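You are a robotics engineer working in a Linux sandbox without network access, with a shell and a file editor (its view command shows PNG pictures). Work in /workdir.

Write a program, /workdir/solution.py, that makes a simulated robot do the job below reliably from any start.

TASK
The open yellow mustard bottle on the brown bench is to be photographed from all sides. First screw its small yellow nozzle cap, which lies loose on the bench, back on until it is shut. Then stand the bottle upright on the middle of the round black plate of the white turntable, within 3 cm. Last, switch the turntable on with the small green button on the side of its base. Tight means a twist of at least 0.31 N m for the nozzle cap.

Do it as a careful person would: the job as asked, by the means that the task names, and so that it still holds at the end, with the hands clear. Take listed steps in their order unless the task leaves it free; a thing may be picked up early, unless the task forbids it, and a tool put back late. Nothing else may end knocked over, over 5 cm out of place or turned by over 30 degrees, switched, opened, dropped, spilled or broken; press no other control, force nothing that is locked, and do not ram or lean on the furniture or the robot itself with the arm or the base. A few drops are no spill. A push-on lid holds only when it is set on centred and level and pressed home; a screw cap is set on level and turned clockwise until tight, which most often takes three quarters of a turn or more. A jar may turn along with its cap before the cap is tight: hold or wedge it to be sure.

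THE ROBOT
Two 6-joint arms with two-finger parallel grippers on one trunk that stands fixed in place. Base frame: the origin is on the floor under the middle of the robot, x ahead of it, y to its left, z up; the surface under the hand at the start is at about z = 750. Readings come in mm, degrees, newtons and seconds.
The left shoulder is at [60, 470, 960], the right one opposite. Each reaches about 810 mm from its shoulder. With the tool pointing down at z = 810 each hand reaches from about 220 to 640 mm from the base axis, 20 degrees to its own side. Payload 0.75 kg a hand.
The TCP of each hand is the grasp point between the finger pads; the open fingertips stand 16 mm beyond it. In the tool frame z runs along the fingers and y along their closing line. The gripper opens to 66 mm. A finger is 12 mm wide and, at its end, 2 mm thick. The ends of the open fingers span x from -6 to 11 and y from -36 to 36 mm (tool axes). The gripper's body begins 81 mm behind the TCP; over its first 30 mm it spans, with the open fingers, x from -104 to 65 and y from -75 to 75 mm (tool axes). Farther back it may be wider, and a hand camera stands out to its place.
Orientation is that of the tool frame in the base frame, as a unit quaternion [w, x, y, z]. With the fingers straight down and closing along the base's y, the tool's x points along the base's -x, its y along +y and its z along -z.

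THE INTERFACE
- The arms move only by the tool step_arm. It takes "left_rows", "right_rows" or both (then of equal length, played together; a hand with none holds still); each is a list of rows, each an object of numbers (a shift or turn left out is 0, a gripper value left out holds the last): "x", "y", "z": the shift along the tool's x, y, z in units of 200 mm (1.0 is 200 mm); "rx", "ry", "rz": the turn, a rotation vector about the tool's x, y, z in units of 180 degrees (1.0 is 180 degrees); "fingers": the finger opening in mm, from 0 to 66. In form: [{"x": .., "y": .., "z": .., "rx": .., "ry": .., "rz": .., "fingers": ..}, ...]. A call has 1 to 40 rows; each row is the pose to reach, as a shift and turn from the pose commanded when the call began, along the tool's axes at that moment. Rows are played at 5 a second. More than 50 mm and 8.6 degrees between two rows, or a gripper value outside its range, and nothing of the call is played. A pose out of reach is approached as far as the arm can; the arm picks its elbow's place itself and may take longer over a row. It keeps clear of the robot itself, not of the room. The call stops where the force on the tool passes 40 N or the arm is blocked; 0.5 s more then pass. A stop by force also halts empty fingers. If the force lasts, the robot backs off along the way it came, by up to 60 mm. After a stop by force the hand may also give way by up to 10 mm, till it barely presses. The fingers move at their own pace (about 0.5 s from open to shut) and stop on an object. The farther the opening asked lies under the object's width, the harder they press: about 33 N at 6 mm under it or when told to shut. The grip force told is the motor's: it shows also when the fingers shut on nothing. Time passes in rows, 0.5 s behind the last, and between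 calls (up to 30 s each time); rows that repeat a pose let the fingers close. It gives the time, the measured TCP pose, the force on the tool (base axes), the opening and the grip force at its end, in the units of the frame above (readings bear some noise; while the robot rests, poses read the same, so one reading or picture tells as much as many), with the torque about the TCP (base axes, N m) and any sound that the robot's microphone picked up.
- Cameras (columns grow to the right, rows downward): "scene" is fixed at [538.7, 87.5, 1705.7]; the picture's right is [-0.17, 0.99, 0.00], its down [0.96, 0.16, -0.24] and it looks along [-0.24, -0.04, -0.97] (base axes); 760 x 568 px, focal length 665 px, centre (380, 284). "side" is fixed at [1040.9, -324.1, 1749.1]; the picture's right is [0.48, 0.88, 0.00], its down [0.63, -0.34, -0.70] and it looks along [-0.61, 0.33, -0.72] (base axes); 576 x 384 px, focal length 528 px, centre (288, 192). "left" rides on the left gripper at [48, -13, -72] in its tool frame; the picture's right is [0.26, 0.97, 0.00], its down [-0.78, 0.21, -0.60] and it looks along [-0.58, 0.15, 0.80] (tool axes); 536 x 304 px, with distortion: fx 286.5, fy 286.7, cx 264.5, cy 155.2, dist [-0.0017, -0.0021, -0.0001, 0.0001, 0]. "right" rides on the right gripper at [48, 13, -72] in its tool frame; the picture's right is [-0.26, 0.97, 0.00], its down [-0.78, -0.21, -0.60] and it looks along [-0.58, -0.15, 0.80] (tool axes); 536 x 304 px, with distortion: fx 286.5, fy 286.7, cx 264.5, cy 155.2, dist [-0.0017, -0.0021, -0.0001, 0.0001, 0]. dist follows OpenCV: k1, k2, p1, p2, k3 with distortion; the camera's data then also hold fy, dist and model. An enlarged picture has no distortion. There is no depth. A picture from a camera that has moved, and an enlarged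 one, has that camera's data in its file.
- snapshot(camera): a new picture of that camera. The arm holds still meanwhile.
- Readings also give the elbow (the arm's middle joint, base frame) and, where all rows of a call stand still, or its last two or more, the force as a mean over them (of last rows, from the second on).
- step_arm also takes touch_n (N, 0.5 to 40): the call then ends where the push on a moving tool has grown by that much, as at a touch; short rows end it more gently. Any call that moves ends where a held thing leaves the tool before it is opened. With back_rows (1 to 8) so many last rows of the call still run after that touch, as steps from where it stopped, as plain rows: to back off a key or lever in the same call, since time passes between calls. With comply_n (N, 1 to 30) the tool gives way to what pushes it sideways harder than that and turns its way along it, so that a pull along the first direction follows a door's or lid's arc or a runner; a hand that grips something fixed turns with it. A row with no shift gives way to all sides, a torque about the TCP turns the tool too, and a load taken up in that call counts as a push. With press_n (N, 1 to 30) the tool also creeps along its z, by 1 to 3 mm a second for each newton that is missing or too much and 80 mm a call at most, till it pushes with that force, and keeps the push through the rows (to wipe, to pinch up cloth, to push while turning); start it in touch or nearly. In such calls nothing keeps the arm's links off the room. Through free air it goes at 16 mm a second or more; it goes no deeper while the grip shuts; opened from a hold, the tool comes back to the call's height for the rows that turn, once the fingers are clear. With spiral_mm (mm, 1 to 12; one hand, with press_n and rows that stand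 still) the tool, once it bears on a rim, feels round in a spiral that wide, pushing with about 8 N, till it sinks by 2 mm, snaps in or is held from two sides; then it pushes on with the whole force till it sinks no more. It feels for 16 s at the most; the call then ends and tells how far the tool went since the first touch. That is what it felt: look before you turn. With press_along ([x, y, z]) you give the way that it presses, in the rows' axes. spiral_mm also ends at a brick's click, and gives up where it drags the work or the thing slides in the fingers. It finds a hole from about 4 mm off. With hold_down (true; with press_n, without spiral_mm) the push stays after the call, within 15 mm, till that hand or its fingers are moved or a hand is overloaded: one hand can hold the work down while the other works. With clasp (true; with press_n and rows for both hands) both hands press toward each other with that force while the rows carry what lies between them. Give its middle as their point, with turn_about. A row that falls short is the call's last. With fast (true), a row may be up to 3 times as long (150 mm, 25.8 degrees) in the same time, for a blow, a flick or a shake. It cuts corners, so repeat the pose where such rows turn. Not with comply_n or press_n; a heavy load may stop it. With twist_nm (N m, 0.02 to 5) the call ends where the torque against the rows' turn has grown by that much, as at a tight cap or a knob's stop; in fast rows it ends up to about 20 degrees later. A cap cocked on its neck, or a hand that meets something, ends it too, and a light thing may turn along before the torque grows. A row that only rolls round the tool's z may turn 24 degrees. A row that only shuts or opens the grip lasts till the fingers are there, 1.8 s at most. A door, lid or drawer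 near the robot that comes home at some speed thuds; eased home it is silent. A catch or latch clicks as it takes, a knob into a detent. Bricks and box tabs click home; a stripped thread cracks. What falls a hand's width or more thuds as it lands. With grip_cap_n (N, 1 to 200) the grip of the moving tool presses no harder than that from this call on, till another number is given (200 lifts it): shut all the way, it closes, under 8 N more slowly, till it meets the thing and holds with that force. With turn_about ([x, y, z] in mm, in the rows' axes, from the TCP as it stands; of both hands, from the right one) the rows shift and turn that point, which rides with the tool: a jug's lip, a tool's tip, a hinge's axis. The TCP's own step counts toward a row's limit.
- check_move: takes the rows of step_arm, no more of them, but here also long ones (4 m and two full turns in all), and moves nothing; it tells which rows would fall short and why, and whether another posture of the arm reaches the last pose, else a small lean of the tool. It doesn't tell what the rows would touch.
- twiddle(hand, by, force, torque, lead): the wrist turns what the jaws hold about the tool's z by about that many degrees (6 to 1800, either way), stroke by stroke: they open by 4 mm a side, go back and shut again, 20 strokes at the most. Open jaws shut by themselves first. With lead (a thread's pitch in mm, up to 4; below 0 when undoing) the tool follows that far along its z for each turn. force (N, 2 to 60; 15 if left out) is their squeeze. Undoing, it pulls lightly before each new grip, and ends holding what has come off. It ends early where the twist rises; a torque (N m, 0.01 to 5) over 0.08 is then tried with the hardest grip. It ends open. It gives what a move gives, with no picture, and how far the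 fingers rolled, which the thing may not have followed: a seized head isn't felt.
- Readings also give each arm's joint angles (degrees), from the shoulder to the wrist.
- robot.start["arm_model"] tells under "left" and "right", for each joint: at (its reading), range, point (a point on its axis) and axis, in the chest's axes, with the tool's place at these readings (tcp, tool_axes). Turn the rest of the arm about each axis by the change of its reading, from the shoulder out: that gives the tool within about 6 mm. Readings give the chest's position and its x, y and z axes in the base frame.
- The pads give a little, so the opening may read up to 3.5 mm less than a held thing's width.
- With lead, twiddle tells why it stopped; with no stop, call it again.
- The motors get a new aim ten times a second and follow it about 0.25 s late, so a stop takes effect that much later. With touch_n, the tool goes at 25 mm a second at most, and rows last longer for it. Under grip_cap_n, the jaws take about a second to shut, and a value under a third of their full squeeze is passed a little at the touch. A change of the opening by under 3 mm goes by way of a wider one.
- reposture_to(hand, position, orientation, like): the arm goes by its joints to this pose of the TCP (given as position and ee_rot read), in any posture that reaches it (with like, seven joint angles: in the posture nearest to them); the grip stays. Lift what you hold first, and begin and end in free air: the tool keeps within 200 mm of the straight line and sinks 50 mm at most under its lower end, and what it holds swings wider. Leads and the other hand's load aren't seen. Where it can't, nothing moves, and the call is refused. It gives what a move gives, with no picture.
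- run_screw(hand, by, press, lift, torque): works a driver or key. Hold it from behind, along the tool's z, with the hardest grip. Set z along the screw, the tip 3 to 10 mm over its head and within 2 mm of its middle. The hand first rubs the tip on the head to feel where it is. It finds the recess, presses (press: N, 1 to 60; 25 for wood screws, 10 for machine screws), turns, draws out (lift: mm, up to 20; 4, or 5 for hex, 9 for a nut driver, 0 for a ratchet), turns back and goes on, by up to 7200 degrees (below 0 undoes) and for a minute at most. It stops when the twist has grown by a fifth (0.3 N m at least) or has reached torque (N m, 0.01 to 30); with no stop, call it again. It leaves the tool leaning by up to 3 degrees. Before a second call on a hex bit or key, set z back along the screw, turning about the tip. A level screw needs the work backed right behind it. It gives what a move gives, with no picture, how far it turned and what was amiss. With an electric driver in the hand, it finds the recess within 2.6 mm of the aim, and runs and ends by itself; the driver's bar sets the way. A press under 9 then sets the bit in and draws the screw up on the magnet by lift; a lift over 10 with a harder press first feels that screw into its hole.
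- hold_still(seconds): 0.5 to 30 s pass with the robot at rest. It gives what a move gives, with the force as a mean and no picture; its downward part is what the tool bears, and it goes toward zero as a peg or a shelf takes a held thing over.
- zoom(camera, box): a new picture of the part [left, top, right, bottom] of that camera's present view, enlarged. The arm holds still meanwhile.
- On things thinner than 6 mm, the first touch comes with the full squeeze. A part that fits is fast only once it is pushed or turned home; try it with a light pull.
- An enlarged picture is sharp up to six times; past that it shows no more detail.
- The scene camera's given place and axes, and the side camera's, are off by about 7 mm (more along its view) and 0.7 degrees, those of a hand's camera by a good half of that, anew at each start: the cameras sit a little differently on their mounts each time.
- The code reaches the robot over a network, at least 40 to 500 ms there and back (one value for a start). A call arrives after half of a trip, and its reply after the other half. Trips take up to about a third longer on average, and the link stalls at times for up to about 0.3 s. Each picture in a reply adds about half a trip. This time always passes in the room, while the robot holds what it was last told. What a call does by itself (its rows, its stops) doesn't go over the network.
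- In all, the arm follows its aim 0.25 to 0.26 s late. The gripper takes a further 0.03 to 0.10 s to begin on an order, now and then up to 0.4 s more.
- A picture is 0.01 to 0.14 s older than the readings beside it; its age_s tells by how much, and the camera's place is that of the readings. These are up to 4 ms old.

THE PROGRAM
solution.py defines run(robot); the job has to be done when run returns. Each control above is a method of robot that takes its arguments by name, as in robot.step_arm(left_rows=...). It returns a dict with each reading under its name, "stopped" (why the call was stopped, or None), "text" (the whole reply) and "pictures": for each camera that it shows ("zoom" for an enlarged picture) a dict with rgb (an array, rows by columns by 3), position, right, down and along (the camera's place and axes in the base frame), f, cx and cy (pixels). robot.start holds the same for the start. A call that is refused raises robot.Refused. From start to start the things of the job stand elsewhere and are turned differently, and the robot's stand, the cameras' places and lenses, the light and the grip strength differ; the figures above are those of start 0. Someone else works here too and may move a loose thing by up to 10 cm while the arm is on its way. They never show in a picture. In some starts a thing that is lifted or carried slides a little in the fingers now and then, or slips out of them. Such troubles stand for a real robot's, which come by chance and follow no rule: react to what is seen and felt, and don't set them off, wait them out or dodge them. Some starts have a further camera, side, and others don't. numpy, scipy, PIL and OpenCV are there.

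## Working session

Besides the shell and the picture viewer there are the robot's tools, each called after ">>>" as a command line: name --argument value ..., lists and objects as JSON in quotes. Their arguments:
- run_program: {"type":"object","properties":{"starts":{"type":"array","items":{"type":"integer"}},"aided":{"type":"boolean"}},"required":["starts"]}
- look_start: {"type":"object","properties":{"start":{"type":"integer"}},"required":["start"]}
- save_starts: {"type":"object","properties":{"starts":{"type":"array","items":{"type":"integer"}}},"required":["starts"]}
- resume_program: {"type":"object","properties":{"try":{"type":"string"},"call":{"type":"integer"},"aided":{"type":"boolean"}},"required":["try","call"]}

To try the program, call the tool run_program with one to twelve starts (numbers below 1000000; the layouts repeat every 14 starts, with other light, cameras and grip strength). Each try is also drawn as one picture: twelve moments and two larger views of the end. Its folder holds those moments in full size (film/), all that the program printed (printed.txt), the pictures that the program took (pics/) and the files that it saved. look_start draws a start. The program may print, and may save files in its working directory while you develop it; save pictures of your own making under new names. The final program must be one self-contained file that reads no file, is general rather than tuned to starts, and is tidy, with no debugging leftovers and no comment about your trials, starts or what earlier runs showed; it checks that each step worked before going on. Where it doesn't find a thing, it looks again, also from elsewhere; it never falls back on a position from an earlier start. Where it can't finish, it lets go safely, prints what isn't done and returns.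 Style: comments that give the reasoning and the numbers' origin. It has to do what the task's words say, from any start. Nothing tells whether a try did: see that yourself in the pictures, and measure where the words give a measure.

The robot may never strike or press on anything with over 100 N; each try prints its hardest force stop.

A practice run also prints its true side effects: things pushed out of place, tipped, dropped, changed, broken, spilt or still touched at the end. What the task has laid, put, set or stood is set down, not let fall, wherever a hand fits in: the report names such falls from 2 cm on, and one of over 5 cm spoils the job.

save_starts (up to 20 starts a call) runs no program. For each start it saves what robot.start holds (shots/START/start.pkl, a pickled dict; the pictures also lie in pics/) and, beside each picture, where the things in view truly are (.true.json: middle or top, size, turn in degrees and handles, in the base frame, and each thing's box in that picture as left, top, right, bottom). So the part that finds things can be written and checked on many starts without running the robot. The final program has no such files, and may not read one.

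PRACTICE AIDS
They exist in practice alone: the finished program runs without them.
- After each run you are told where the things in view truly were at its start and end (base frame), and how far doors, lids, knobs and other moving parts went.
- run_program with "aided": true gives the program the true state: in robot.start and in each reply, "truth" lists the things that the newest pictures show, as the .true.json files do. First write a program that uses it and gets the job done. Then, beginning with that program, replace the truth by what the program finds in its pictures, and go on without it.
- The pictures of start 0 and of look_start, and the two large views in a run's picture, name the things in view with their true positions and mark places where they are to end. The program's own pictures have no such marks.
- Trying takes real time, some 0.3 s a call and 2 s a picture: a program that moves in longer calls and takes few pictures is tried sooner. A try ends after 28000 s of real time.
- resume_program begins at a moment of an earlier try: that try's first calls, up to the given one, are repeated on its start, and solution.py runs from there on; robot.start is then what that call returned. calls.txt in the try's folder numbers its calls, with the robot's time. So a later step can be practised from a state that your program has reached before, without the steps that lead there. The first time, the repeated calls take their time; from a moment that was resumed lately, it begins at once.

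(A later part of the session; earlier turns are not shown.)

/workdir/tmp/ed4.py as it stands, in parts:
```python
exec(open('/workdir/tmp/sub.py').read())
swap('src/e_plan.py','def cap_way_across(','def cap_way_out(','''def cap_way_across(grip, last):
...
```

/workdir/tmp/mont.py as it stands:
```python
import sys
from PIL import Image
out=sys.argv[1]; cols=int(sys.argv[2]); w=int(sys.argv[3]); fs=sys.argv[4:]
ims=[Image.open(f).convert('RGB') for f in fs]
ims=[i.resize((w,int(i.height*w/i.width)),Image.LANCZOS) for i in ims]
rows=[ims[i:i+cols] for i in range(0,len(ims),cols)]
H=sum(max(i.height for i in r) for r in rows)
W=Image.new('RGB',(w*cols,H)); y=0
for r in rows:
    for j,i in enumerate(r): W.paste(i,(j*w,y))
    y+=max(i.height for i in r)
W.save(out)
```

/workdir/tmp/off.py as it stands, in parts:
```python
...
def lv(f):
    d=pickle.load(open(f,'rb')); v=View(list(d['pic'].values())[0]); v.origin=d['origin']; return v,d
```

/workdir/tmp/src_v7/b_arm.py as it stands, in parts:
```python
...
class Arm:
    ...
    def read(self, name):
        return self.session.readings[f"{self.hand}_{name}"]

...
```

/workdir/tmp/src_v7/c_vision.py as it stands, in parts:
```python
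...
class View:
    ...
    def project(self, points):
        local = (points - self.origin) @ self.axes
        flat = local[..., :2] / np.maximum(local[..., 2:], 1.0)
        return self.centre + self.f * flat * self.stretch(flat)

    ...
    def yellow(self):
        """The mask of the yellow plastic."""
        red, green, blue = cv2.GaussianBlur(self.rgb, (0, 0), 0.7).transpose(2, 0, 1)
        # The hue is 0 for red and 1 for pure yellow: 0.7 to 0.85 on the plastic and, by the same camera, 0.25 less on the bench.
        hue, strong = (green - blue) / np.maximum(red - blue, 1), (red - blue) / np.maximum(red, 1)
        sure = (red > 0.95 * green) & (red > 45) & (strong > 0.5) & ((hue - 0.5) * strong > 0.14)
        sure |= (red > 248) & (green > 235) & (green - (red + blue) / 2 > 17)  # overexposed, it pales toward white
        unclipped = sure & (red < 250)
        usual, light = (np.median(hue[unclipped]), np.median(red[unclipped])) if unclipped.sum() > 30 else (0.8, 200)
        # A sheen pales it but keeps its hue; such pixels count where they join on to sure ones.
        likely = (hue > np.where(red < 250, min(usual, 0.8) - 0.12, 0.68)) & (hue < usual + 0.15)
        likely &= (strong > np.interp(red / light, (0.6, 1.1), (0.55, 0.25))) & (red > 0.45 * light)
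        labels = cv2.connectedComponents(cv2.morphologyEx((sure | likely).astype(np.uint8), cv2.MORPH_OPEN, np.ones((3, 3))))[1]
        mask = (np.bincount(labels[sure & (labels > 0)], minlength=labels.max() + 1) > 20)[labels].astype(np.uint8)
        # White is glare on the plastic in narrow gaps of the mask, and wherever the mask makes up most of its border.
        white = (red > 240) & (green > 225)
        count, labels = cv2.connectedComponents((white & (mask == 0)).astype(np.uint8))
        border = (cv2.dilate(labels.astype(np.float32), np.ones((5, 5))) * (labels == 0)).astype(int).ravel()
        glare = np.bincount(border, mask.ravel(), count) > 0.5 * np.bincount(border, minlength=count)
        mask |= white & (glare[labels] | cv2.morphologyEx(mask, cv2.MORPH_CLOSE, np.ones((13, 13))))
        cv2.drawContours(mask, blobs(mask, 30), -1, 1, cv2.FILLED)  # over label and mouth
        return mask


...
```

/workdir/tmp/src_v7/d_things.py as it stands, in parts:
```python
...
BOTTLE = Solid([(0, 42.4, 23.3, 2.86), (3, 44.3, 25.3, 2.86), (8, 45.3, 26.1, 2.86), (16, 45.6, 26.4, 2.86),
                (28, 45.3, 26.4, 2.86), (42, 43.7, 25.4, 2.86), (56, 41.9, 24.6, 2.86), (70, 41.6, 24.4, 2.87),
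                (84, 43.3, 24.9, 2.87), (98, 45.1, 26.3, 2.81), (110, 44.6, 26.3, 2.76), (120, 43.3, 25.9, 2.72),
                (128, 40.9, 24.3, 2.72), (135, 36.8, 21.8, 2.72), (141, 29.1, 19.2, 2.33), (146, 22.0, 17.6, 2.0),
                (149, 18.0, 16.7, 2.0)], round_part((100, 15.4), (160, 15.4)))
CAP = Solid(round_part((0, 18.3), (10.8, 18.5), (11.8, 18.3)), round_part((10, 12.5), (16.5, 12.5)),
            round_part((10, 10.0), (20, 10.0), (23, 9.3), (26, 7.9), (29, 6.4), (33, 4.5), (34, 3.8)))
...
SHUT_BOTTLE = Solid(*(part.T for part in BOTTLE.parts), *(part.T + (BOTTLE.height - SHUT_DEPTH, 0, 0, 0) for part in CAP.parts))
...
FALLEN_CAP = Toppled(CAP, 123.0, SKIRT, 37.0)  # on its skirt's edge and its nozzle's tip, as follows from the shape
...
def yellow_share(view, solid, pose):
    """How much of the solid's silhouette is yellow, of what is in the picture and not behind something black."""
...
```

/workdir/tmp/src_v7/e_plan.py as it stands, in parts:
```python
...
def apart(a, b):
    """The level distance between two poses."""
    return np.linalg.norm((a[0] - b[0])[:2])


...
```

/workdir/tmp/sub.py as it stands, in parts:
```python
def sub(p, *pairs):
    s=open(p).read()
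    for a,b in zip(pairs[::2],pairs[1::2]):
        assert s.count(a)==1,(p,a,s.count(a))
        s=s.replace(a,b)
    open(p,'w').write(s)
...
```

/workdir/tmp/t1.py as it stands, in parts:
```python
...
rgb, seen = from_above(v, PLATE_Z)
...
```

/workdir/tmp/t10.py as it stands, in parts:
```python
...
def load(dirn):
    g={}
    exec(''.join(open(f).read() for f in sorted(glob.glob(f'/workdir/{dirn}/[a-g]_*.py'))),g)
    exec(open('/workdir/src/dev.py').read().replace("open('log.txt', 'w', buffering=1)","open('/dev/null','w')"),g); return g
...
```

```bash
cd /workdir && cat tmp/t20.py tmp/off.py tmp/reg2.py; grep -n "fit\|SETBACK" runs/050_start167/log.txt | sed -n 1,80p
```

```text
exec(open('/workdir/tmp/off.py').read())
from PIL import Image
ims=[]
for f in sys.argv[1:]:
    view,D=lv(f); solid=[BOTTLE,CAP,SHUT_BOTTLE,FALLEN_CAP][D['solid']]; guess,doubt=D['guess'],D['doubt']
    middle=solid.middle(guess); size=(solid.radius*view.scale(middle))**2; print(f,guess[0],doubt,'least',0.15*size,[cv2.contourArea(b) for b in blobs(view.yellow,30)])
    im=view.rgb.clip(0,255).astype(np.uint8); im[view.yellow>0]//=2
    for blob in blobs(view.yellow,0.03*size)[:3]:
        points,ray=outline(view,blob),view.rays(blob[:,0].mean(0)); print('  pts',len(points))
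        for u in points: cv2.circle(im,tuple(u.astype(int).tolist()),1,(255,0,0))
        if len(points)<10: continue
        on_ray=view.origin+ray*np.linalg.norm(middle-view.origin)
        for start in (guess,(guess[0]+on_ray-middle,guess[1])):
            (pose,),share=fit_outline(view,points,(solid,start,doubt),coarse=solid.radius/7)
            print('    ',pose[0],pose[1][:2,2]*57,round(heading_of(pose)),round(share,2),round(yellow_share(view,solid,pose),2))
    ims.append(im)
Image.fromarray(np.hstack(ims)).save('tmp/m.png')
import sys,glob,pickle,time,json,os
exec(''.join(open(f).read() for f in sorted(glob.glob('/workdir/src/[a-g]_*.py'))))
exec(open('/workdir/src/dev.py').read().replace("open('log.txt', 'w', buffering=1)","sys.stdout"))
def lv(f):
    d=pickle.load(open(f,'rb')); v=View(list(d['pic'].values())[0]); v.origin=d['origin']; return v,d
# regression of find_near on stored pictures with a wide doubt or no find: reg2.py glob...
exec(open('/workdir/tmp/off.py').read())
from multiprocessing import Pool
cv2.setNumThreads(1)
def dfit(*a): pass
def one(f):
    v,d=lv(f)
    if 'solid' not in d or (d['doubt'][0]<10 and d['found'] is not None and hash(f)%6): return None
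    s=[BOTTLE,CAP,SHUT_BOTTLE,FALLEN_CAP][d['solid']]; p=find_near(v,s,d['guess'],d['doubt']); o=d['found']
    if p is None and o is None: return (f,'both none',d['doubt'][[0,2]]) if d['doubt'][2]!=25 else (f,0.0)
    if p is None or o is None: return (f,d['solid'],d['doubt'][[0,2]],'new',None if p is None else (p[0]-d['guess'][0]).round(),'old',None if o is None else (round(o[0],2),(o[1][0]-d['guess'][0]).round()))
    e=s.middle(p)-s.middle(o[1])
    return (f,float(np.linalg.norm(e))) if np.linalg.norm(e)<3 else (f,d['solid'],d['doubt'][[0,2]],e.round(1),round(o[0],2))
fs=sorted(f for g in sys.argv[1:] for f in glob.glob(f'runs/{g}*/f*.pkl'))
with Pool(os.cpu_count()) as P: R=[r for r in P.map(one,fs,8) if r]
print(len(R), 'median', np.median([r[1] for r in R if len(r)==2]))
for r in R:
    if len(r)>2: print(r[0][5:-4],*r[1:])
9:[9]     fit bottle [0.93, 0.93] [358.8  31.4 731.8] up [3.2 1.4] hd 5
11:[11]     fit bottle [0.86, 0.8] [363.4  30.3 735.6] up [3.9 1.9] hd 5
13:[13]     fit bottle [0.93, 0.86] [364.   26.6 738.3] up [4.6 2.4] hd 5
16:[15]     fit bottle [0.91] [364.6  22.1 741.2] up [4.9 2.7] hd 5
21:[19]     fit bottle [0.88] [365.   18.2 774.3] up [4.6 3.4] hd 5
25:[21]     fit bottle [0.82] [362.1   8.  773.3] up [5.4 1.5] hd -12
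28:[23]     fit bottle [0.83] [357.9  -5.2 774.5] up [ 6.1 -0.1] hd -31
31:[25]     fit bottle [0.87] [357.9 -20.3 781.9] up [ 4.9 -1.1] hd -49
34:[27]     fit bottle [0.73] [355.7 -28.9 774. ] up [ 4.8 -3.5] hd -67
37:[29]     fit bottle [0.7] [356.7 -43.9 774.4] up [ 3.  -4.6] hd -85
54:[44]     fit bottle [0.88, 0.88] [359.5 -42.8 751.2] up [ 0.1 -2.2] hd -84
56:[46]     fit bottle [1.0, 1.0] [360.7 -43.9 751.3] up [-0.1 -2.4] hd -83
58:[48]     fit bottle [1.0, 0.87, 0.54] [360.9 -45.2 751.2] up [ 0.1 -2.3] hd -83
63:[53]     fit bottle [0.82] [403.6 -48.2 766.5] up [1.8 1.6] hd -84
65:[55]     fit bottle [0.88, 0.88] [399.9 -46.2 764.1] up [2.3 2.2] hd -83
67:[57]     fit bottle [0.94, 0.94] [398.9 -45.9 761.8] up [1.9 2.5] hd -82
70:[59]     fit bottle [0.94, 0.97] [394.3 -48.1 760.5] up [2.1 3. ] hd -82
78:[65]     fit cap [0.95, 0.95] [ 347.2 -173.7  748.3] up [-0.  -0.2] hd -233
80:[67]     fit cap [0.64, 1.0, 1.0] [ 350.3 -177.6  751.1] up [-0.2 -1.5] hd -233
82:[69]     fit cap [1.0, 1.0, 0.42] [ 352.1 -178.   750.4] up [-0.3 -1.8] hd -233
84:[71]     fit cap [1.0, 1.0, 0.69] [ 352.3 -178.9  750.3] up [-0.4 -1.8] hd -233
87:[73]     fit cap [1.0, 1.0] [ 355.3 -177.1  750.6] up [-0.6 -1.9] hd -233
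89:[75]     fit cap [1.0, 1.0] [ 356.1 -177.2  790. ] up [-0.8 -2. ] hd -233
92:[77]     fit cap [0.82, 0.82] [ 355.  -176.4  978.4] up [ 0.1 -0.8] hd -233
95:[80]     fit2 0.77 neck [364.4 -56.3 910.8] up [ 0.1 -2.3] hd -83 cap-neck [-5.7  1.3 63.4] capup [ 1.1 -2.3] capmid-botmid [ -5.2  -2.6 160.3]
115:[99] SETBACK the right camera does not find the cap over the bottle
123:[112]     fit bottle [0.9, 0.9] [361.3 -45.5 750.7] up [ 0.1 -2.2] hd -84
125:[114]     fit bottle [1.0, 1.0] [362.3 -46.7 750.9] up [-0.2 -2.4] hd -83
127:[116]     fit bottle [1.0, 1.0] [362.5 -47.6 750.3] up [-0.2 -2.4] hd -83
132:[121]     fit bottle [0.89] [405.8 -55.7 766.8] up [1.3 3.6] hd -85
134:[123]     fit bottle [0.94, 0.92] [401.8 -51.5 764.6] up [1.9 3.6] hd -84
136:[125]     fit bottle [0.92, 0.92] [400.7 -50.6 762.2] up [1.6 3.3] hd -84
139:[127]     fit bottle [0.94, 0.94] [395.3 -52.  761.2] up [1.9 3.4] hd -83
147:[133]     fit cap []
148:[133] SETBACK the right camera does not find the cap
158:[144]     fit bottle [0.92, 0.9] [388.4 -60.2 767.5] up [2.9 3. ] hd -84
160:[146]     fit bottle [0.94, 0.9] [388.9 -59.9 767.8] up [2.8 3. ] hd -83
162:[148]     fit bottle [0.9, 0.76] [385.7 -58.1 765. ] up [3.1 2.8] hd -82
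165:[150]     fit bottle [0.93] [381.3 -58.9 762.8] up [3.5 3. ] hd -82
172:[156]     fit bottle [0.91] [369.3 -17.1 794.8] up [5.5 2.6] hd -81
176:[158]     fit bottle [0.95] [385.5 -33.9 789.3] up [3.8 3.9] hd -81
179:[160]     fit bottle [0.79] [401.3 -48.8 791.7] up [4.3 2.9] hd -81
199:[178]     fit bottle [1.0, 1.0] [391.  -43.9 751.1] up [ 0.1 -2.2] hd -82
201:[180]     fit bottle [0.87, 0.87] [392.2 -45.4 750.6] up [-0.2 -2.5] hd -82
203:[182]     fit bottle [1.0, 0.86, 0.56] [392.  -46.9 751.4] up [ 0.  -2.4] hd -82
208:[187]     fit bottle [0.85] [433.2 -50.7 767.4] up [1.6 3. ] hd -84
210:[189]     fit bottle [0.93, 0.93] [429.9 -48.2 765.8] up [2.1 3.1] hd -82
212:[191]     fit bottle [0.92, 0.92] [428.4 -47.1 763.2] up [1.8 3.1] hd -81
215:[193]     fit bottle [0.92, 0.95] [424.2 -49.4 761.2] up [2.1 3.5] hd -81
223:[199]     fit cap [0.98, 0.98] [ 351.6 -172.1  753.4] up [ 0.5 -1. ] hd 28
225:[201]     fit cap [1.0, 1.0] [ 354.4 -176.9  751.9] up [ 0.1 -1.5] hd 28
227:[203]     fit cap [1.0, 1.0] [ 355.8 -180.6  750.6] up [-0.3 -1.8] hd 28
229:[205]     fit cap [1.0, 1.0] [ 355.4 -182.   750.3] up [-0.4 -2.1] hd 28
232:[207]     fit cap [1.0, 1.0] [ 355.  -181.9  750.6] up [-0.5 -1.9] hd 28
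234:[209]     fit cap [0.98, 0.98] [ 354.5 -183.5  789.2] up [-0.4 -0.9] hd 28
237:[211]     fit cap [0.99, 0.99] [ 357.  -180.6  981.1] up [-1.3 -2. ] hd 27
240:[213]     fit2 0.9 neck [395.8 -57.3 910.8] up [ 0.1 -2.4] hd -82 cap-neck [-4.1  1.7 65.3] capup [ 0.  -2.2] capmid-botmid [ -4.1  -2.3 162.2]
260:[231] SETBACK the right camera does not find the cap over the bottle
268:[244]     fit bottle [1.0, 1.0] [392.8 -46.4 751. ] up [-0.  -2.3] hd -82
270:[246]     fit bottle [1.0, 1.0] [393.9 -47.9 751.1] up [-0.3 -2.4] hd -82
272:[248]     fit bottle [1.0, 1.0] [393.6 -49.3 751.1] up [-0.2 -2.3] hd -82
277:[253]     fit bottle [0.89] [435.6 -56.  768.1] up [1.3 3.6] hd -84
279:[255]     fit bottle [0.92, 0.92] [431.6 -51.9 766.3] up [2.  3.7] hd -82
281:[257]     fit bottle [0.95, 0.95] [429.9 -50.8 763.2] up [1.7 3.6] hd -82
284:[259]     fit bottle [0.91, 0.92] [425.5 -52.1 761.1] up [2.  3.8] hd -82
292:[265]     fit cap []
293:[265] SETBACK the right camera does not find the cap
301:[276]     fit bottle [0.97, 0.97] [393.7 -48.5 751.1] up [-0.1 -2.2] hd -81
303:[278]     fit bottle [0.99, 0.99, 0.57] [394.5 -49.8 751.5] up [ 0.  -2.3] hd -82
305:[280]     fit bottle [1.0, 1.0] [394.6 -50.7 751.2] up [-0.3 -2.4] hd -81
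310:[285]     fit bottle [0.9] [436.7 -55.1 767.5] up [1.5 2.9] hd -83
312:[287]     fit bottle [0.93, 0.93] [431.8 -52.1 765.9] up [2.2 3. ] hd -81
314:[289]     fit bottle [0.94, 0.94] [430.9 -51.3 763. ] up [1.8 3.3] hd -81
317:[291]     fit bottle [0.93, 0.93] [426.4 -52.9 761.8] up [2.1 3.4] hd -81
325:[297]     fit cap [1.0, 1.0] [ 352.7 -176.3  751.5] up [ 0.  -0.1] hd -257
327:[299]     fit cap [0.57, 1.0, 1.0] [ 355.2 -180.3  752.3] up [ 0.1 -1.7] hd -257
329:[301]     fit cap [0.75, 0.69, 0.69] [ 379.4 -139.3  797.5] up [ 0.3 -2. ] hd -257
330:[301] SETBACK the cap is not where it was seen before
338:[312]     fit bottle [1.0, 1.0] [396.1 -50.6 751. ] up [-0.1 -2.3] hd -81
340:[314]     fit bottle [0.9, 0.9] [396.7 -52.3 750.7] up [-0.3 -2.5] hd -81
```

```bash
cd /workdir && python3 tmp/mont.py tmp/m0.png 2 800 runs/050_start167/f080.png runs/050_start167/f133.png runs/050_start169/f070.png runs/050_start169/f102.png
```

```text
(no output)
```

View /workdir/tmp/m0.png

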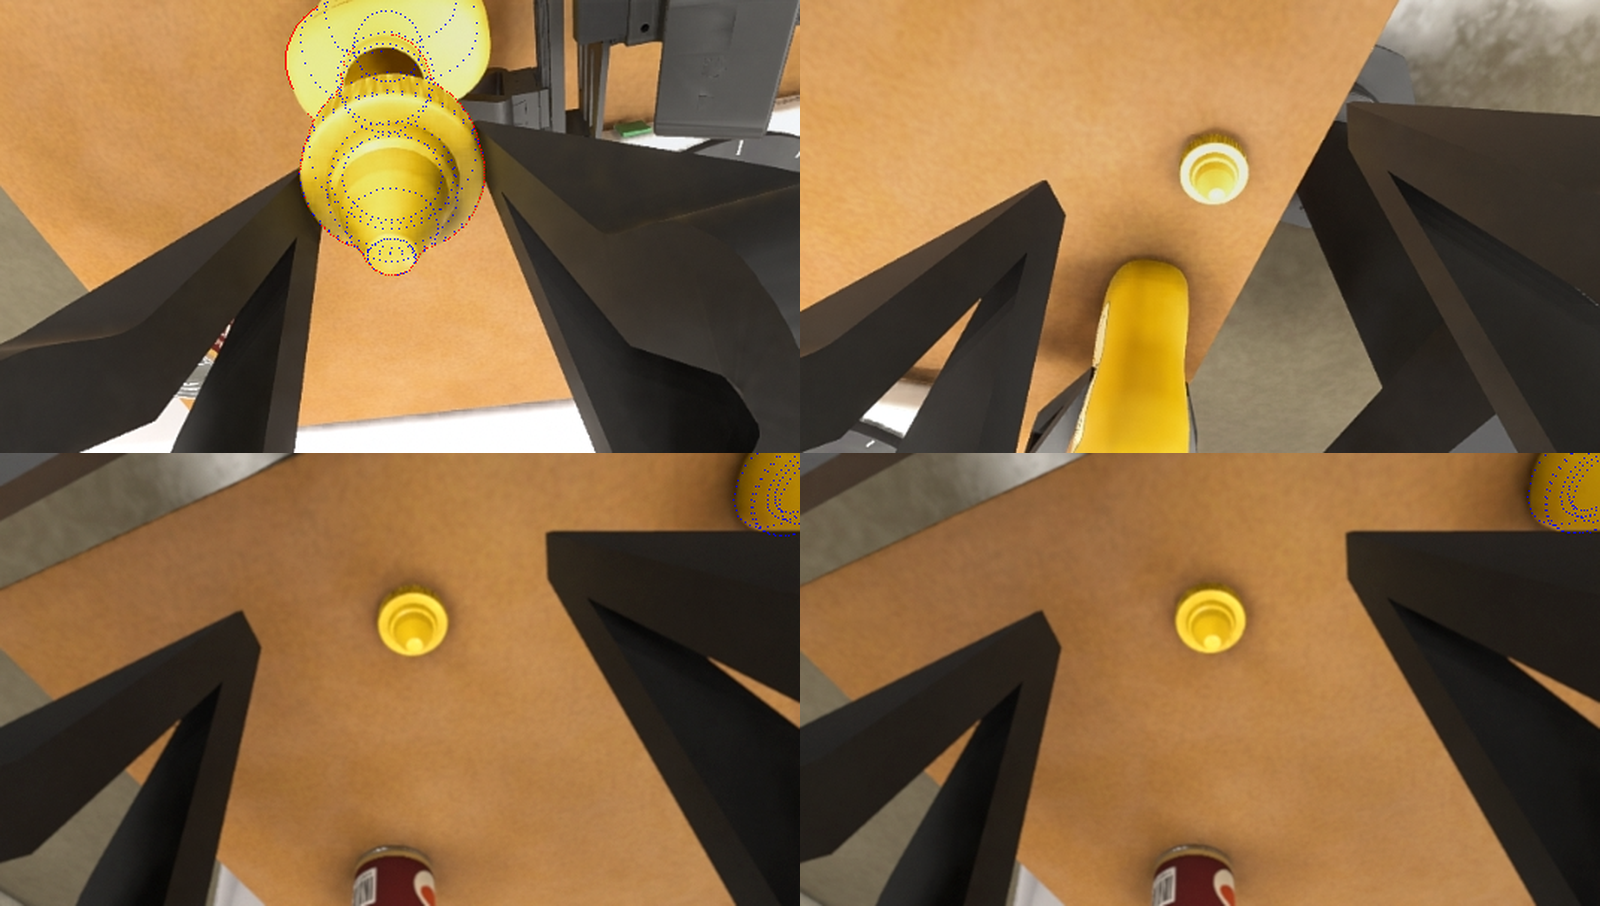

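```bash
cd /workdir && cat > tmp/t22.py <<'E'
exec(open('/workdir/tmp/off.py').read())
from PIL import Image
ims=[]
for f in sys.argv[1:]:
    view,D=lv(f)
    im=view.rgb.clip(0,255).astype(np.uint8); m=im.copy(); m[view.yellow>0]=(0,0,255)
    raw=np.asarray(list(D['pic'].values())[0]['rgb'])
    print(f, raw.max((0,1)), np.percentile(cv2.GaussianBlur(raw[...,0].astype(np.float32),(0,0),1.5),99.9))
    if 'poses' in D: print(yellow_share(view,CAP,D['poses'][0]),yellow_share(view,BOTTLE,D['poses'][1]))
    ims.append(np.hstack([im,m]))
Image.fromarray(np.vstack(ims)).save('tmp/m.png')
E
python3 tmp/t22.py runs/050_start167/f{080,133,213,301}.pkl; grep -n "SETBACK" runs/050_start167/log.txt
```

```text
runs/050_start167/f080.pkl [255 255 255] 254.92944
1.0 0.5641025641025641
runs/050_start167/f133.pkl [255 253 254] 246.21094
runs/050_start167/f213.pkl [255 255 255] 254.93576
1.0 0.8307692307692308
runs/050_start167/f301.pkl [255 248 229] 240.83327
115:[99] SETBACK the right camera does not find the cap over the bottle
148:[133] SETBACK the right camera does not find the cap
260:[231] SETBACK the right camera does not find the cap over the bottle
293:[265] SETBACK the right camera does not find the cap
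330:[301] SETBACK the cap is not where it was seen before
403:[369] SETBACK the right camera does not find the cap over the bottle
522:[478] SETBACK the right camera does not find the cap over the bottle
591:[546] SETBACK the right camera does not find the cap over the bottle
660:[612] SETBACK the right camera does not find the cap over the bottle
729:[678] SETBACK the right camera does not find the cap over the bottle
804:[745] SETBACK the right camera does not find the cap
837:[777] SETBACK the right camera does not find the cap
945:[872] SETBACK the right camera does not find the cap over the bottle
1015:[938] SETBACK the right camera does not find the cap over the bottle
1049:[972] SETBACK the right camera does not find the cap
```

View /workdir/tmp/m.png

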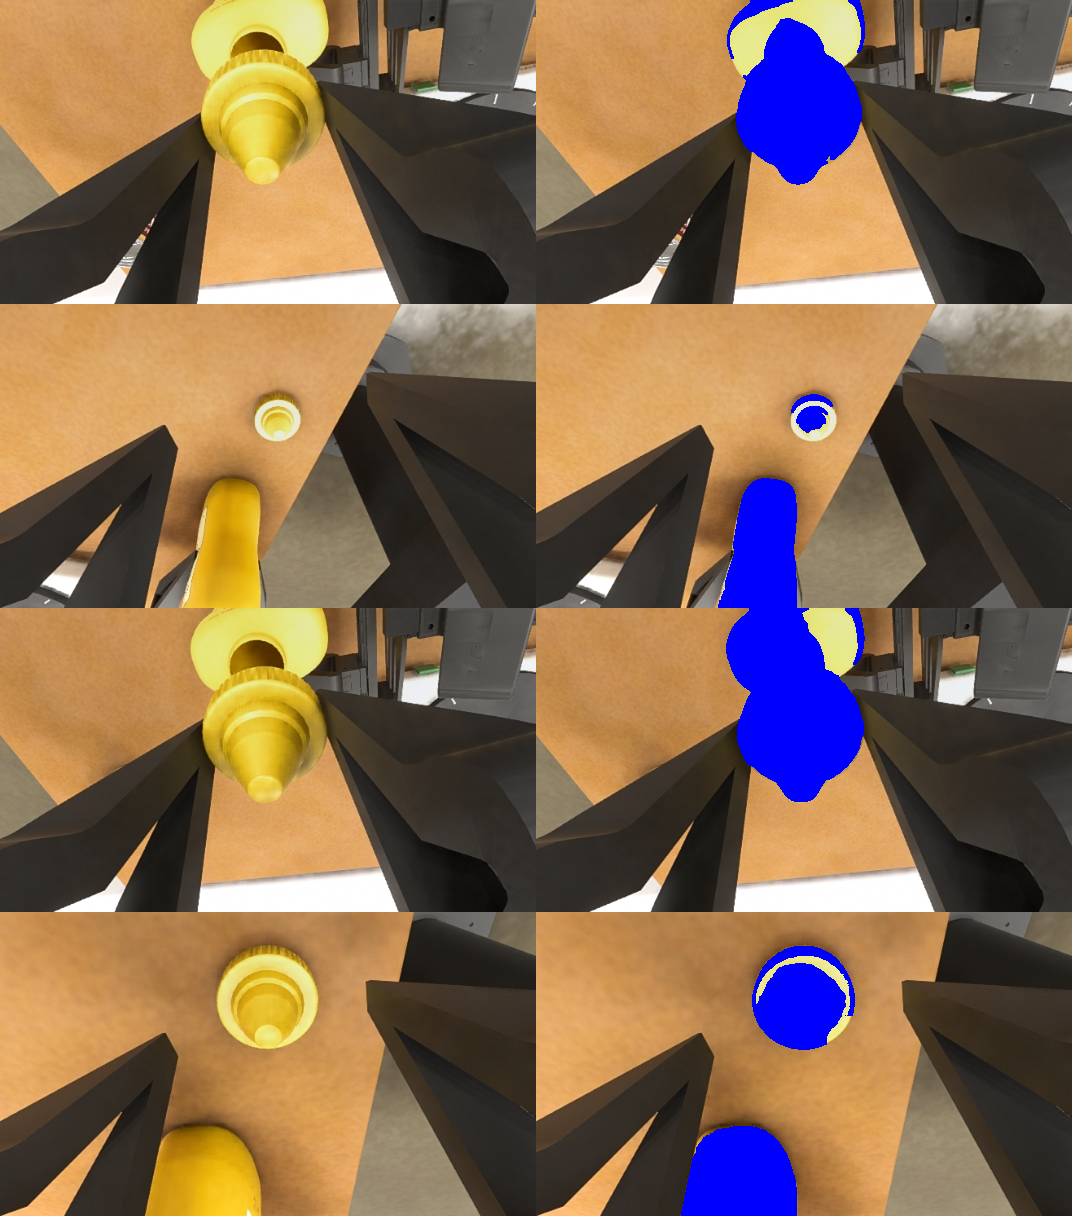

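```bash
cd /workdir && cat > tmp/t23.py <<'E'
exec(open('/workdir/tmp/off.py').read())
for f,pts in (('080',[(215,40),(300,30),(310,20),(205,20),(250,10),(263,130),(260,170),(300,290),(350,285),(100,60),(280,230),(50,100)]),('133',[(260,118),(295,120),(277,135),(277,100),(277,120),(230,220),(202,220),(100,60),(110,290)]),('213',[(300,30),(215,40),(330,295)]),('301',[(225,90),(310,90),(267,125),(267,90),(100,50)])):
    view,D=lv(f'runs/050_start167/f{f}.pkl'); raw=np.asarray(list(D['pic'].values())[0]['rgb'])
    print(f)
    for x,y in pts:
        c=raw[y-1:y+2,x-1:x+2].mean((0,1)); print('  ',(x,y),c, round((c[1]-c[2])/max(c[0]-c[2],1),2), round((c[0]-c[2])/c[0],2), view.yellow[y,x])
E
python3 tmp/t23.py
```

```text
080
   (215, 40) [231.6 233.4 143.7] 1.02 0.38 0
   (300, 30) [231.9 233.9 173.4] 1.03 0.25 0
   (310, 20) [230.9 233.3 175.9] 1.04 0.24 0
   (205, 20) [231.  227.3 112. ] 0.97 0.52 1
   (250, 10) [230.  229.1 118.6] 0.99 0.48 0
   (263, 130) [238.3 220.8  83.9] 0.89 0.65 1
   (260, 170) [241.4 221.4  89.2] 0.87 0.63 1
   (300, 290) [254.4 254.2 254.6] -0.33 -0.0 0
   (350, 285) [254.4 254.8 254.6] 0.22 -0.0 0
   (100, 60) [209.1 149.3  82.3] 0.53 0.61 0
   (280, 230) [230.8 168.9 101. ] 0.52 0.56 0
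   (50, 100) [201.6 142.   76.4] 0.52 0.62 0
133
   (260, 118) [220.8 213.  152.2] 0.89 0.31 1
   (295, 120) [224.6 226.4 199.4] 1.08 0.11 0
   (277, 135) [229.3 224.4 188.4] 0.88 0.18 0
   (277, 100) [226.6 223.2 196.6] 0.89 0.13 0
   (277, 120) [223.1 206.2  81.1] 0.88 0.64 1
   (230, 220) [206.8 153.2   5.1] 0.73 0.98 1
   (202, 220) [232.1 206.8 148.3] 0.7 0.36 1
   (100, 60) [214.4 161.4  98.8] 0.54 0.54 0
   (110, 290) [55.3 52.1 47.7] 0.58 0.14 0
213
   (300, 30) [230.9 232.7 146. ] 1.02 0.37 0
   (215, 40) [230.8 230.3 124.8] 1.0 0.46 1
   (330, 295) [254.7 254.3 254.9] -0.56 -0.0 0
301
   (225, 90) [224.9 211.  128.2] 0.86 0.43 1
   (310, 90) [224.8 217.8 137.1] 0.92 0.39 0
   (267, 125) [228.  222.3 130.3] 0.94 0.43 1
   (267, 90) [220.3 185.   47.3] 0.8 0.79 1
   (100, 50) [181.8 128.8  72.8] 0.51 0.6 0
```

```bash
cd /workdir && for r in $(ls runs | cut -c1-3 | sort -u | tail -20); do echo -n "$r:$(ls runs/${r}_*/f*.pkl 2>/dev/null | wc -l) "; done; echo; du -sh runs; df -h /workdir | tail -1
```

```text
031:0 032:157 033:0 034:398 035:571 036:124 037:248 038:0 039:0 040:763 041:249 042:771 043:208 044:930 045:710 046:176 047:128 048:174 049:840 050:997 
9.7G	runs
/dev/vda        252G   12G   70G  14% /
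```

```bash
cd /workdir && cat > tmp/px1.py <<'E'
# cache: for each stored hand picture with a good fit: silhouette distance map at half resolution
exec(open('/workdir/tmp/off.py').read())
from multiprocessing import Pool
cv2.setNumThreads(1)
SOL=[BOTTLE,CAP,SHUT_BOTTLE,FALLEN_CAP]
def sil(v,things):
    m=np.zeros(v.size[::-1],np.uint8)
    for s,p in things:
        if s is FALLEN_CAP: return None
        a=np.radians(np.arange(0,360,8)); c,sn=np.cos(a),np.sin(a)
        for part in s.parts:
            rings=[]
            for z,l,w,pw in part.T:
                P=np.c_[l*np.sign(c)*abs(c)**(2/pw),w*np.sign(sn)*abs(sn)**(2/pw),0*a+z]
                rings.append(np.clip(v.project(p[0]+P@p[1].T),-3000,3000))
            for r0,r1 in zip(rings,rings[1:]):
                cv2.fillConvexPoly(m,cv2.convexHull(np.r_[r0,r1].astype(np.int32)),1)
    return m
def one(f):
    v,d=lv(f)
    if 'poses' in d: things=[(CAP,d['poses'][0]),(BOTTLE,d['poses'][1])]; kind='both'
    elif 'solid' in d and d['found'] is not None and d['found'][0]>0.75 and apart(d['found'][1],d['guess'])<60: things=[(SOL[d['solid']],d['found'][1])]; kind=d['solid']
    else: return None
    m=sil(v,things)
    if m is None: return None
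    return f,kind,cv2.imencode('.png',m)[1]
fs=sorted(f for g in sys.argv[1:] for f in glob.glob(f'runs/{g}*/f*.pkl'))
with Pool(2) as P: R=[r for r in P.map(one,fs,8) if r]
pickle.dump(R,open('tmp/sil.pkl','wb')); print(len(R))
E
time python3 tmp/px1.py 034 035 036 037 040 041 042 043 044 045 049 050
cat > tmp/px2.py <<'E'
exec(open('/workdir/tmp/off.py').read())
from multiprocessing import Pool
cv2.setNumThreads(1)
def one(r):
    f,kind,png=r; v,d=lv(f); m=cv2.imdecode(png,0)
    inner=cv2.erode(m,np.ones((7,7)))>0
    rgb=v.rgb; light=rgb.max(-1)
    if inner.sum()<50: return None
    vis=inner&(light>110)
    miss=vis&(v.yellow==0)
    pale=miss&(rgb[...,1]>180)&(rgb[...,1]>0.88*rgb[...,0])
    return f,kind,miss.sum()/max(vis.sum(),1),pale.sum()/max(vis.sum(),1),np.median(rgb[pale],0) if pale.any() else None
R=pickle.load(open('tmp/sil.pkl','rb'))
with Pool(2) as P: Q=[q for q in P.map(one,R,16) if q]
Q.sort(key=lambda q:-q[3])
seen=Counter()
for q in Q[:400]:
    k=q[0].split('/')[1]; seen[k]+=1
    if seen[k]<=2: print(q[0][5:-4],q[1],round(q[2],2),round(q[3],2),q[4])
print(np.percentile([q[2] for q in Q],[50,90,99]))
E
time python3 tmp/px2.py | head -70
```

```text
5012
050_start167/f823 0 0.39 0.39 [228.1 229.1 143.2]
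050_start167/f889 0 0.37 0.37 [238.2 239.2 148.1]
041_start122/f053 0 0.28 0.28 [236.3 240.6 140.1]
040_start122/f047 0 0.23 0.23 [236.3 239.5 137.5]
040_start122/f049 0 0.18 0.18 [236.2 239.4 133.7]
049_start159/f113 0 0.15 0.15 [239.2 244.2 172.1]
035_start108/f010 0 0.15 0.15 [244.6 253.7 179.4]
037_start108/f010 0 0.13 0.13 [244.6 253.8 178.3]
041_start122/f055 0 0.11 0.11 [237.5 241.7 140.8]
050_start164/f046 0 0.11 0.11 [246.4 250.9 169.9]
035_start108/f012 0 0.1 0.1 [243.5 251.8 168.9]
037_start108/f012 0 0.1 0.1 [243.7 252.1 168.1]
044_start139/f065 0 0.09 0.09 [238.1 237.1 128. ]
045_start139/f152 both 0.07 0.07 [233.1 232.1 122. ]
044_start139/f049 0 0.06 0.06 [231.6 231.6 124.6]
035_start106/f065 0 0.06 0.04 [250.5 242.2 215.9]
045_start136/f177 both 0.06 0.03 [227.9 217.2 165.9]
050_start166/f184 both 0.04 0.03 [220.1 215.1 169.1]
050_start166/f141 both 0.04 0.03 [214.7 209.6 164.9]
045_start139/f154 both 0.03 0.03 [227.3 226.3 119.2]
034_start8/f108 both 0.04 0.03 [235.5 243.  201.1]
037_start0/f303 2 0.03 0.02 [246.6 239.6 205.5]
043_start131/f118 0 0.03 0.02 [247.3 238.7 205.5]
049_start148/f010 0 0.02 0.02 [235.9 235.9 153.9]
037_start0/f273 2 0.02 0.02 [245.2 239.1 204. ]
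042_start131/f062 0 0.02 0.02 [246.4 236.  199.4]
050_start170/f147 0 0.02 0.02 [247.3 237.3 214.8]
035_start101/f030 0 0.05 0.02 [217.4 204.4 185. ]
034_start0/f071 0 0.03 0.02 [240.1 232.1 202.9]
042_start130/f029 0 0.06 0.02 [217.8 206.1 184.9]
043_start131/f183 0 0.02 0.02 [246.9 238.5 203.7]
050_start170/f082 0 0.02 0.02 [245.2 237.9 214.1]
044_start146/f249 2 0.05 0.02 [214.3 195.5 155. ]
045_start136/f155 2 0.02 0.02 [255.1 255.1 246.1]
040_start114/f083 0 0.02 0.02 [255.1 255.1 250.1]
049_start155/f185 2 0.03 0.02 [226.6 208.4 163.4]
049_start154/f027 0 0.03 0.02 [255.1 254.1 249.1]
042_start130/f027 0 0.03 0.02 [231.1 216.1 187.1]
044_start145/f025 0 0.03 0.02 [217.1 201.1 172.1]
042_start128/f115 0 0.02 0.02 [252.4 250.1 226.8]
040_start113/f065 0 0.07 0.02 [255. 254. 230.]
049_start148/f128 both 0.03 0.02 [226.1 214.9 163. ]
044_start142/f133 2 0.05 0.02 [247.2 242.  227.6]
044_start142/f194 both 0.07 0.02 [206.9 193.9 147.7]
034_start3/f031 0 0.06 0.02 [220.1 200.1 180.1]
049_start157/f061 0 0.02 0.02 [245.  245.  210.7]
042_start133/f206 both 0.05 0.02 [217.2 201.2 149.2]
050_start164/f088 0 0.02 0.02 [247.9 251.1 238.2]
044_start136/f140 both 0.02 0.02 [229.7 219.9 168.5]
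034_start8/f066 0 0.02 0.02 [255. 252. 234.]
042_start131/f206 2 0.06 0.02 [248.2 241.7 240.6]
045_start137/f254 2 0.02 0.02 [246.4 244.4 221.1]
049_start154/f025 0 0.03 0.02 [255.1 254.1 246.1]
040_start121/f097 both 0.03 0.02 [231.8 217.1 161.5]
037_start109/f029 0 0.06 0.02 [213.1 200.1 169.1]
044_start136/f125 both 0.02 0.02 [229.3 219.4 167. ]
049_start149/f097 both 0.02 0.02 [236.2 227.9 174.6]
034_start6/f065 0 0.02 0.02 [255.1 250.1 223.1]
042_start126/f058 0 0.03 0.02 [227.1 208.1 186.1]
035_start102/f035 0 0.02 0.02 [212.1 201.1 170.1]
034_start5/f067 0 0.02 0.02 [246.3 238.2 200.2]
045_start142/f087 0 0.02 0.02 [251.1 249.1 230.1]
049_start158/f172 both 0.05 0.02 [226.3 210.8 153.2]
049_start158/f156 both 0.05 0.01 [225.9 209.4 151.6]
040_start118/f031 0 0.06 0.01 [201.8 190.4 172.8]
049_start155/f122 both 0.03 0.01 [214.1 198.1 155. ]
049_start149/f109 both 0.02 0.01 [234.8 225.4 173.3]
034_start0/f015 0 0.02 0.01 [230.  227.  201.3]
037_start109/f031 0 0.04 0.01 [212.1 201.1 174.1]
050_start171/f024 0 0.02 0.01 [214.7 197.7 167.6]
real	0m23.428s
user	0m18.183s
sys	0m4.595s

real	0m41.393s
user	1m8.589s
sys	0m12.814s
```

```bash
cd /workdir && cat > tmp/px3.py <<'E'
# compare the mask of src/c_vision.py with that of a backup: px3.py BACKUP
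exec(open('/workdir/tmp/off.py').read())
from multiprocessing import Pool
cv2.setNumThreads(1)
G={}; exec(''.join(open(f).read() for f in sorted(glob.glob(f'/workdir/tmp/{sys.argv[1]}/[a-c]_*.py'))),G)
S={r[0]:r for r in pickle.load(open('tmp/sil.pkl','rb'))}
def one(f):
    v,d=lv(f); old=G['View'](list(d['pic'].values())[0]).yellow>0; new=v.yellow>0; cam=list(d['pic'])[0]
    if f in S:
        m=cv2.imdecode(S[f][2],0); inner=(cv2.erode(m,np.ones((7,7)))>0)&(v.rgb.max(-1)>110); outer=cv2.dilate(m,np.ones((7,7)))==0
        n=max(inner.sum(),50)
        return f,cam,(inner&~old).sum()/n,(inner&~new).sum()/n,(outer&new&~old).sum(),(outer&old&~new).sum()
    return f,cam,0,0,(new&~old).sum(),(old&~new).sum()
fs=sorted(f for g in sys.argv[2:] for f in glob.glob(f'runs/{g}*/f*.pkl'))
with Pool(2) as P: Q=P.map(one,fs,16)
def top(title,key,n=14):
    print(title); seen=Counter()
    for q in sorted(Q,key=key,reverse=True):
        k=q[0].split('/')[1].split('_')[1]; seen[k]+=1
        if seen[k]==1: print('  ',q[0][5:-4],q[1],round(q[2],2),round(q[3],2),q[4],q[5]); n-=1
        if not n: break
top('still missed',lambda q:q[3]); top('added outside',lambda q:q[4],24); top('lost',lambda q:q[3]-q[2],5)
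print(len(Q),np.mean([q[2] for q in Q]),np.mean([q[3] for q in Q]))
E
cat tmp/sub.py; python3 - <<'E'
exec(open('/workdir/tmp/sub.py').read())
sub('/workdir/src/c_vision.py',
'''        sure |= (red > 248) & (green > 235) & (green - (red + blue) / 2 > 17)  # overexposed, it pales toward white
''',
'''        # Overexposed it pales toward white, with the green catching up with the red, which stops anywhere from 225 on.
        sure |= (green > np.maximum(215, 0.965 * np.minimum(red, 243.5))) & (red > 215) & (green - (red + blue) / 2 > 17)
''',
'''        white = (red > 240) & (green > 225)
''','''        white = (red > 225) & (green > 222)
''')
E
time python3 tmp/px3.py src_v7 035 040 042 044 049 050
```

```text
def sub(p, *pairs):
    s=open(p).read()
    for a,b in zip(pairs[::2],pairs[1::2]):
        assert s.count(a)==1,(p,a,s.count(a))
        s=s.replace(a,b)
    open(p,'w').write(s)
def swap(p, first, after, new):
    s=open(p).read(); a=s.index(first); b=s.index(after,a+1) if after else len(s)
    open(p,'w').write(s[:a]+new+s[b:])
still missed
   044_start138/f075 right 0.11 0.11 0 0
   044_start140/f022 left 0.08 0.08 0 0
   040_start113/f065 left 0.07 0.07 0 0
   042_start129/f071 right 0.07 0.07 0 0
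   049_start150/f252 left 0.07 0.07 0 0
   044_start142/f194 right 0.07 0.07 0 0
   040_start122/f179 left 0.06 0.06 0 0
   035_start106/f065 left 0.06 0.06 0 0
   044_start143/f023 left 0.06 0.06 0 0
   042_start128/f037 right 0.06 0.06 0 0
   042_start130/f029 right 0.06 0.06 0 0
   042_start131/f206 left 0.06 0.06 0 0
   040_start118/f031 right 0.06 0.06 0 0
   044_start146/f249 scene 0.05 0.05 0 0
added outside
   040_start119/f209 left 0 0 8520 19
   044_start138/f241 left 0.0 0.0 4490 0
   040_start117/f170 left 0.0 0.01 2954 19
   050_start167/f852 right 0.0 0.0 2664 4
   035_start108/f457 right 0 0 2539 3
   035_start105/f180 left 0 0 1921 0
   049_start159/f251 left 0 0 1910 100
   040_start112/f239 left 0 0 1839 0
   040_start116/f279 left 0 0 1592 0
   042_start124/f165 left 0.0 0.0 1017 0
   040_start113/f171 left 0 0 743 0
   040_start122/f066 right 0 0 724 9
   050_start166/f104 right 0 0 589 17
   035_start100/f016 right 0.0 0.0 442 0
   035_start107/f180 left 0.01 0.0 407 0
   050_start171/f055 left 0 0 282 1
   035_start102/f072 left 0 0 261 0
   035_start111/f057 left 0 0 192 0
   042_start133/f016 right 0.0 0.0 192 0
   044_start145/f023 left 0 0 186 0
   042_start125/f014 right 0.0 0.0 141 0
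   042_start131/f015 left 0.0 0.0 109 0
   050_start164/f088 left 0.02 0.02 109 0
   044_start139/f123 left 0 0 101 3
lost
   044_start142/f079 left 0.0 0.01 31 1
   035_start108/f339 left 0.0 0.01 0 676
   040_start117/f170 left 0.0 0.01 2954 19
   050_start167/f301 right 0.01 0.01 1320 21
   050_start164/f084 left 0.0 0.0 0 0
4872 0.005295168021001916 0.0034721573029525645
real	1m0.949s
user	1m50.273s
sys	0m9.311s
```

```bash
cd /workdir && cat > tmp/px4.py <<'E'
exec(open('/workdir/tmp/off.py').read())
from PIL import Image
G={}; exec(''.join(open(f).read() for f in sorted(glob.glob(f'/workdir/tmp/{sys.argv[1]}/[a-c]_*.py'))),G)
ims=[]
for f in sys.argv[2:]:
    v,d=lv(f'runs/{f}.pkl'); old=G['View'](list(d['pic'].values())[0]).yellow>0; new=v.yellow>0
    im=v.rgb.clip(0,255).astype(np.uint8); m=im.copy(); m[old&new]=(0,0,255); m[new&~old]=(0,255,0); m[old&~new]=(255,0,0)
    ims.append(cv2.resize(np.hstack([im,m]),(860,244),interpolation=cv2.INTER_AREA))
if len(ims)%2: ims.append(0*ims[0])
Image.fromarray(np.vstack([np.hstack(ims[i:i+2]) for i in range(0,len(ims),2)])).save('tmp/m.png')
E
python3 tmp/px4.py src_v7 040_start119/f209 044_start138/f241 040_start117/f170 050_start167/f852 035_start108/f457 035_start105/f180 049_start159/f251 040_start112/f239 050_start167/f080 050_start167/f133
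```

```text
(no output)
```

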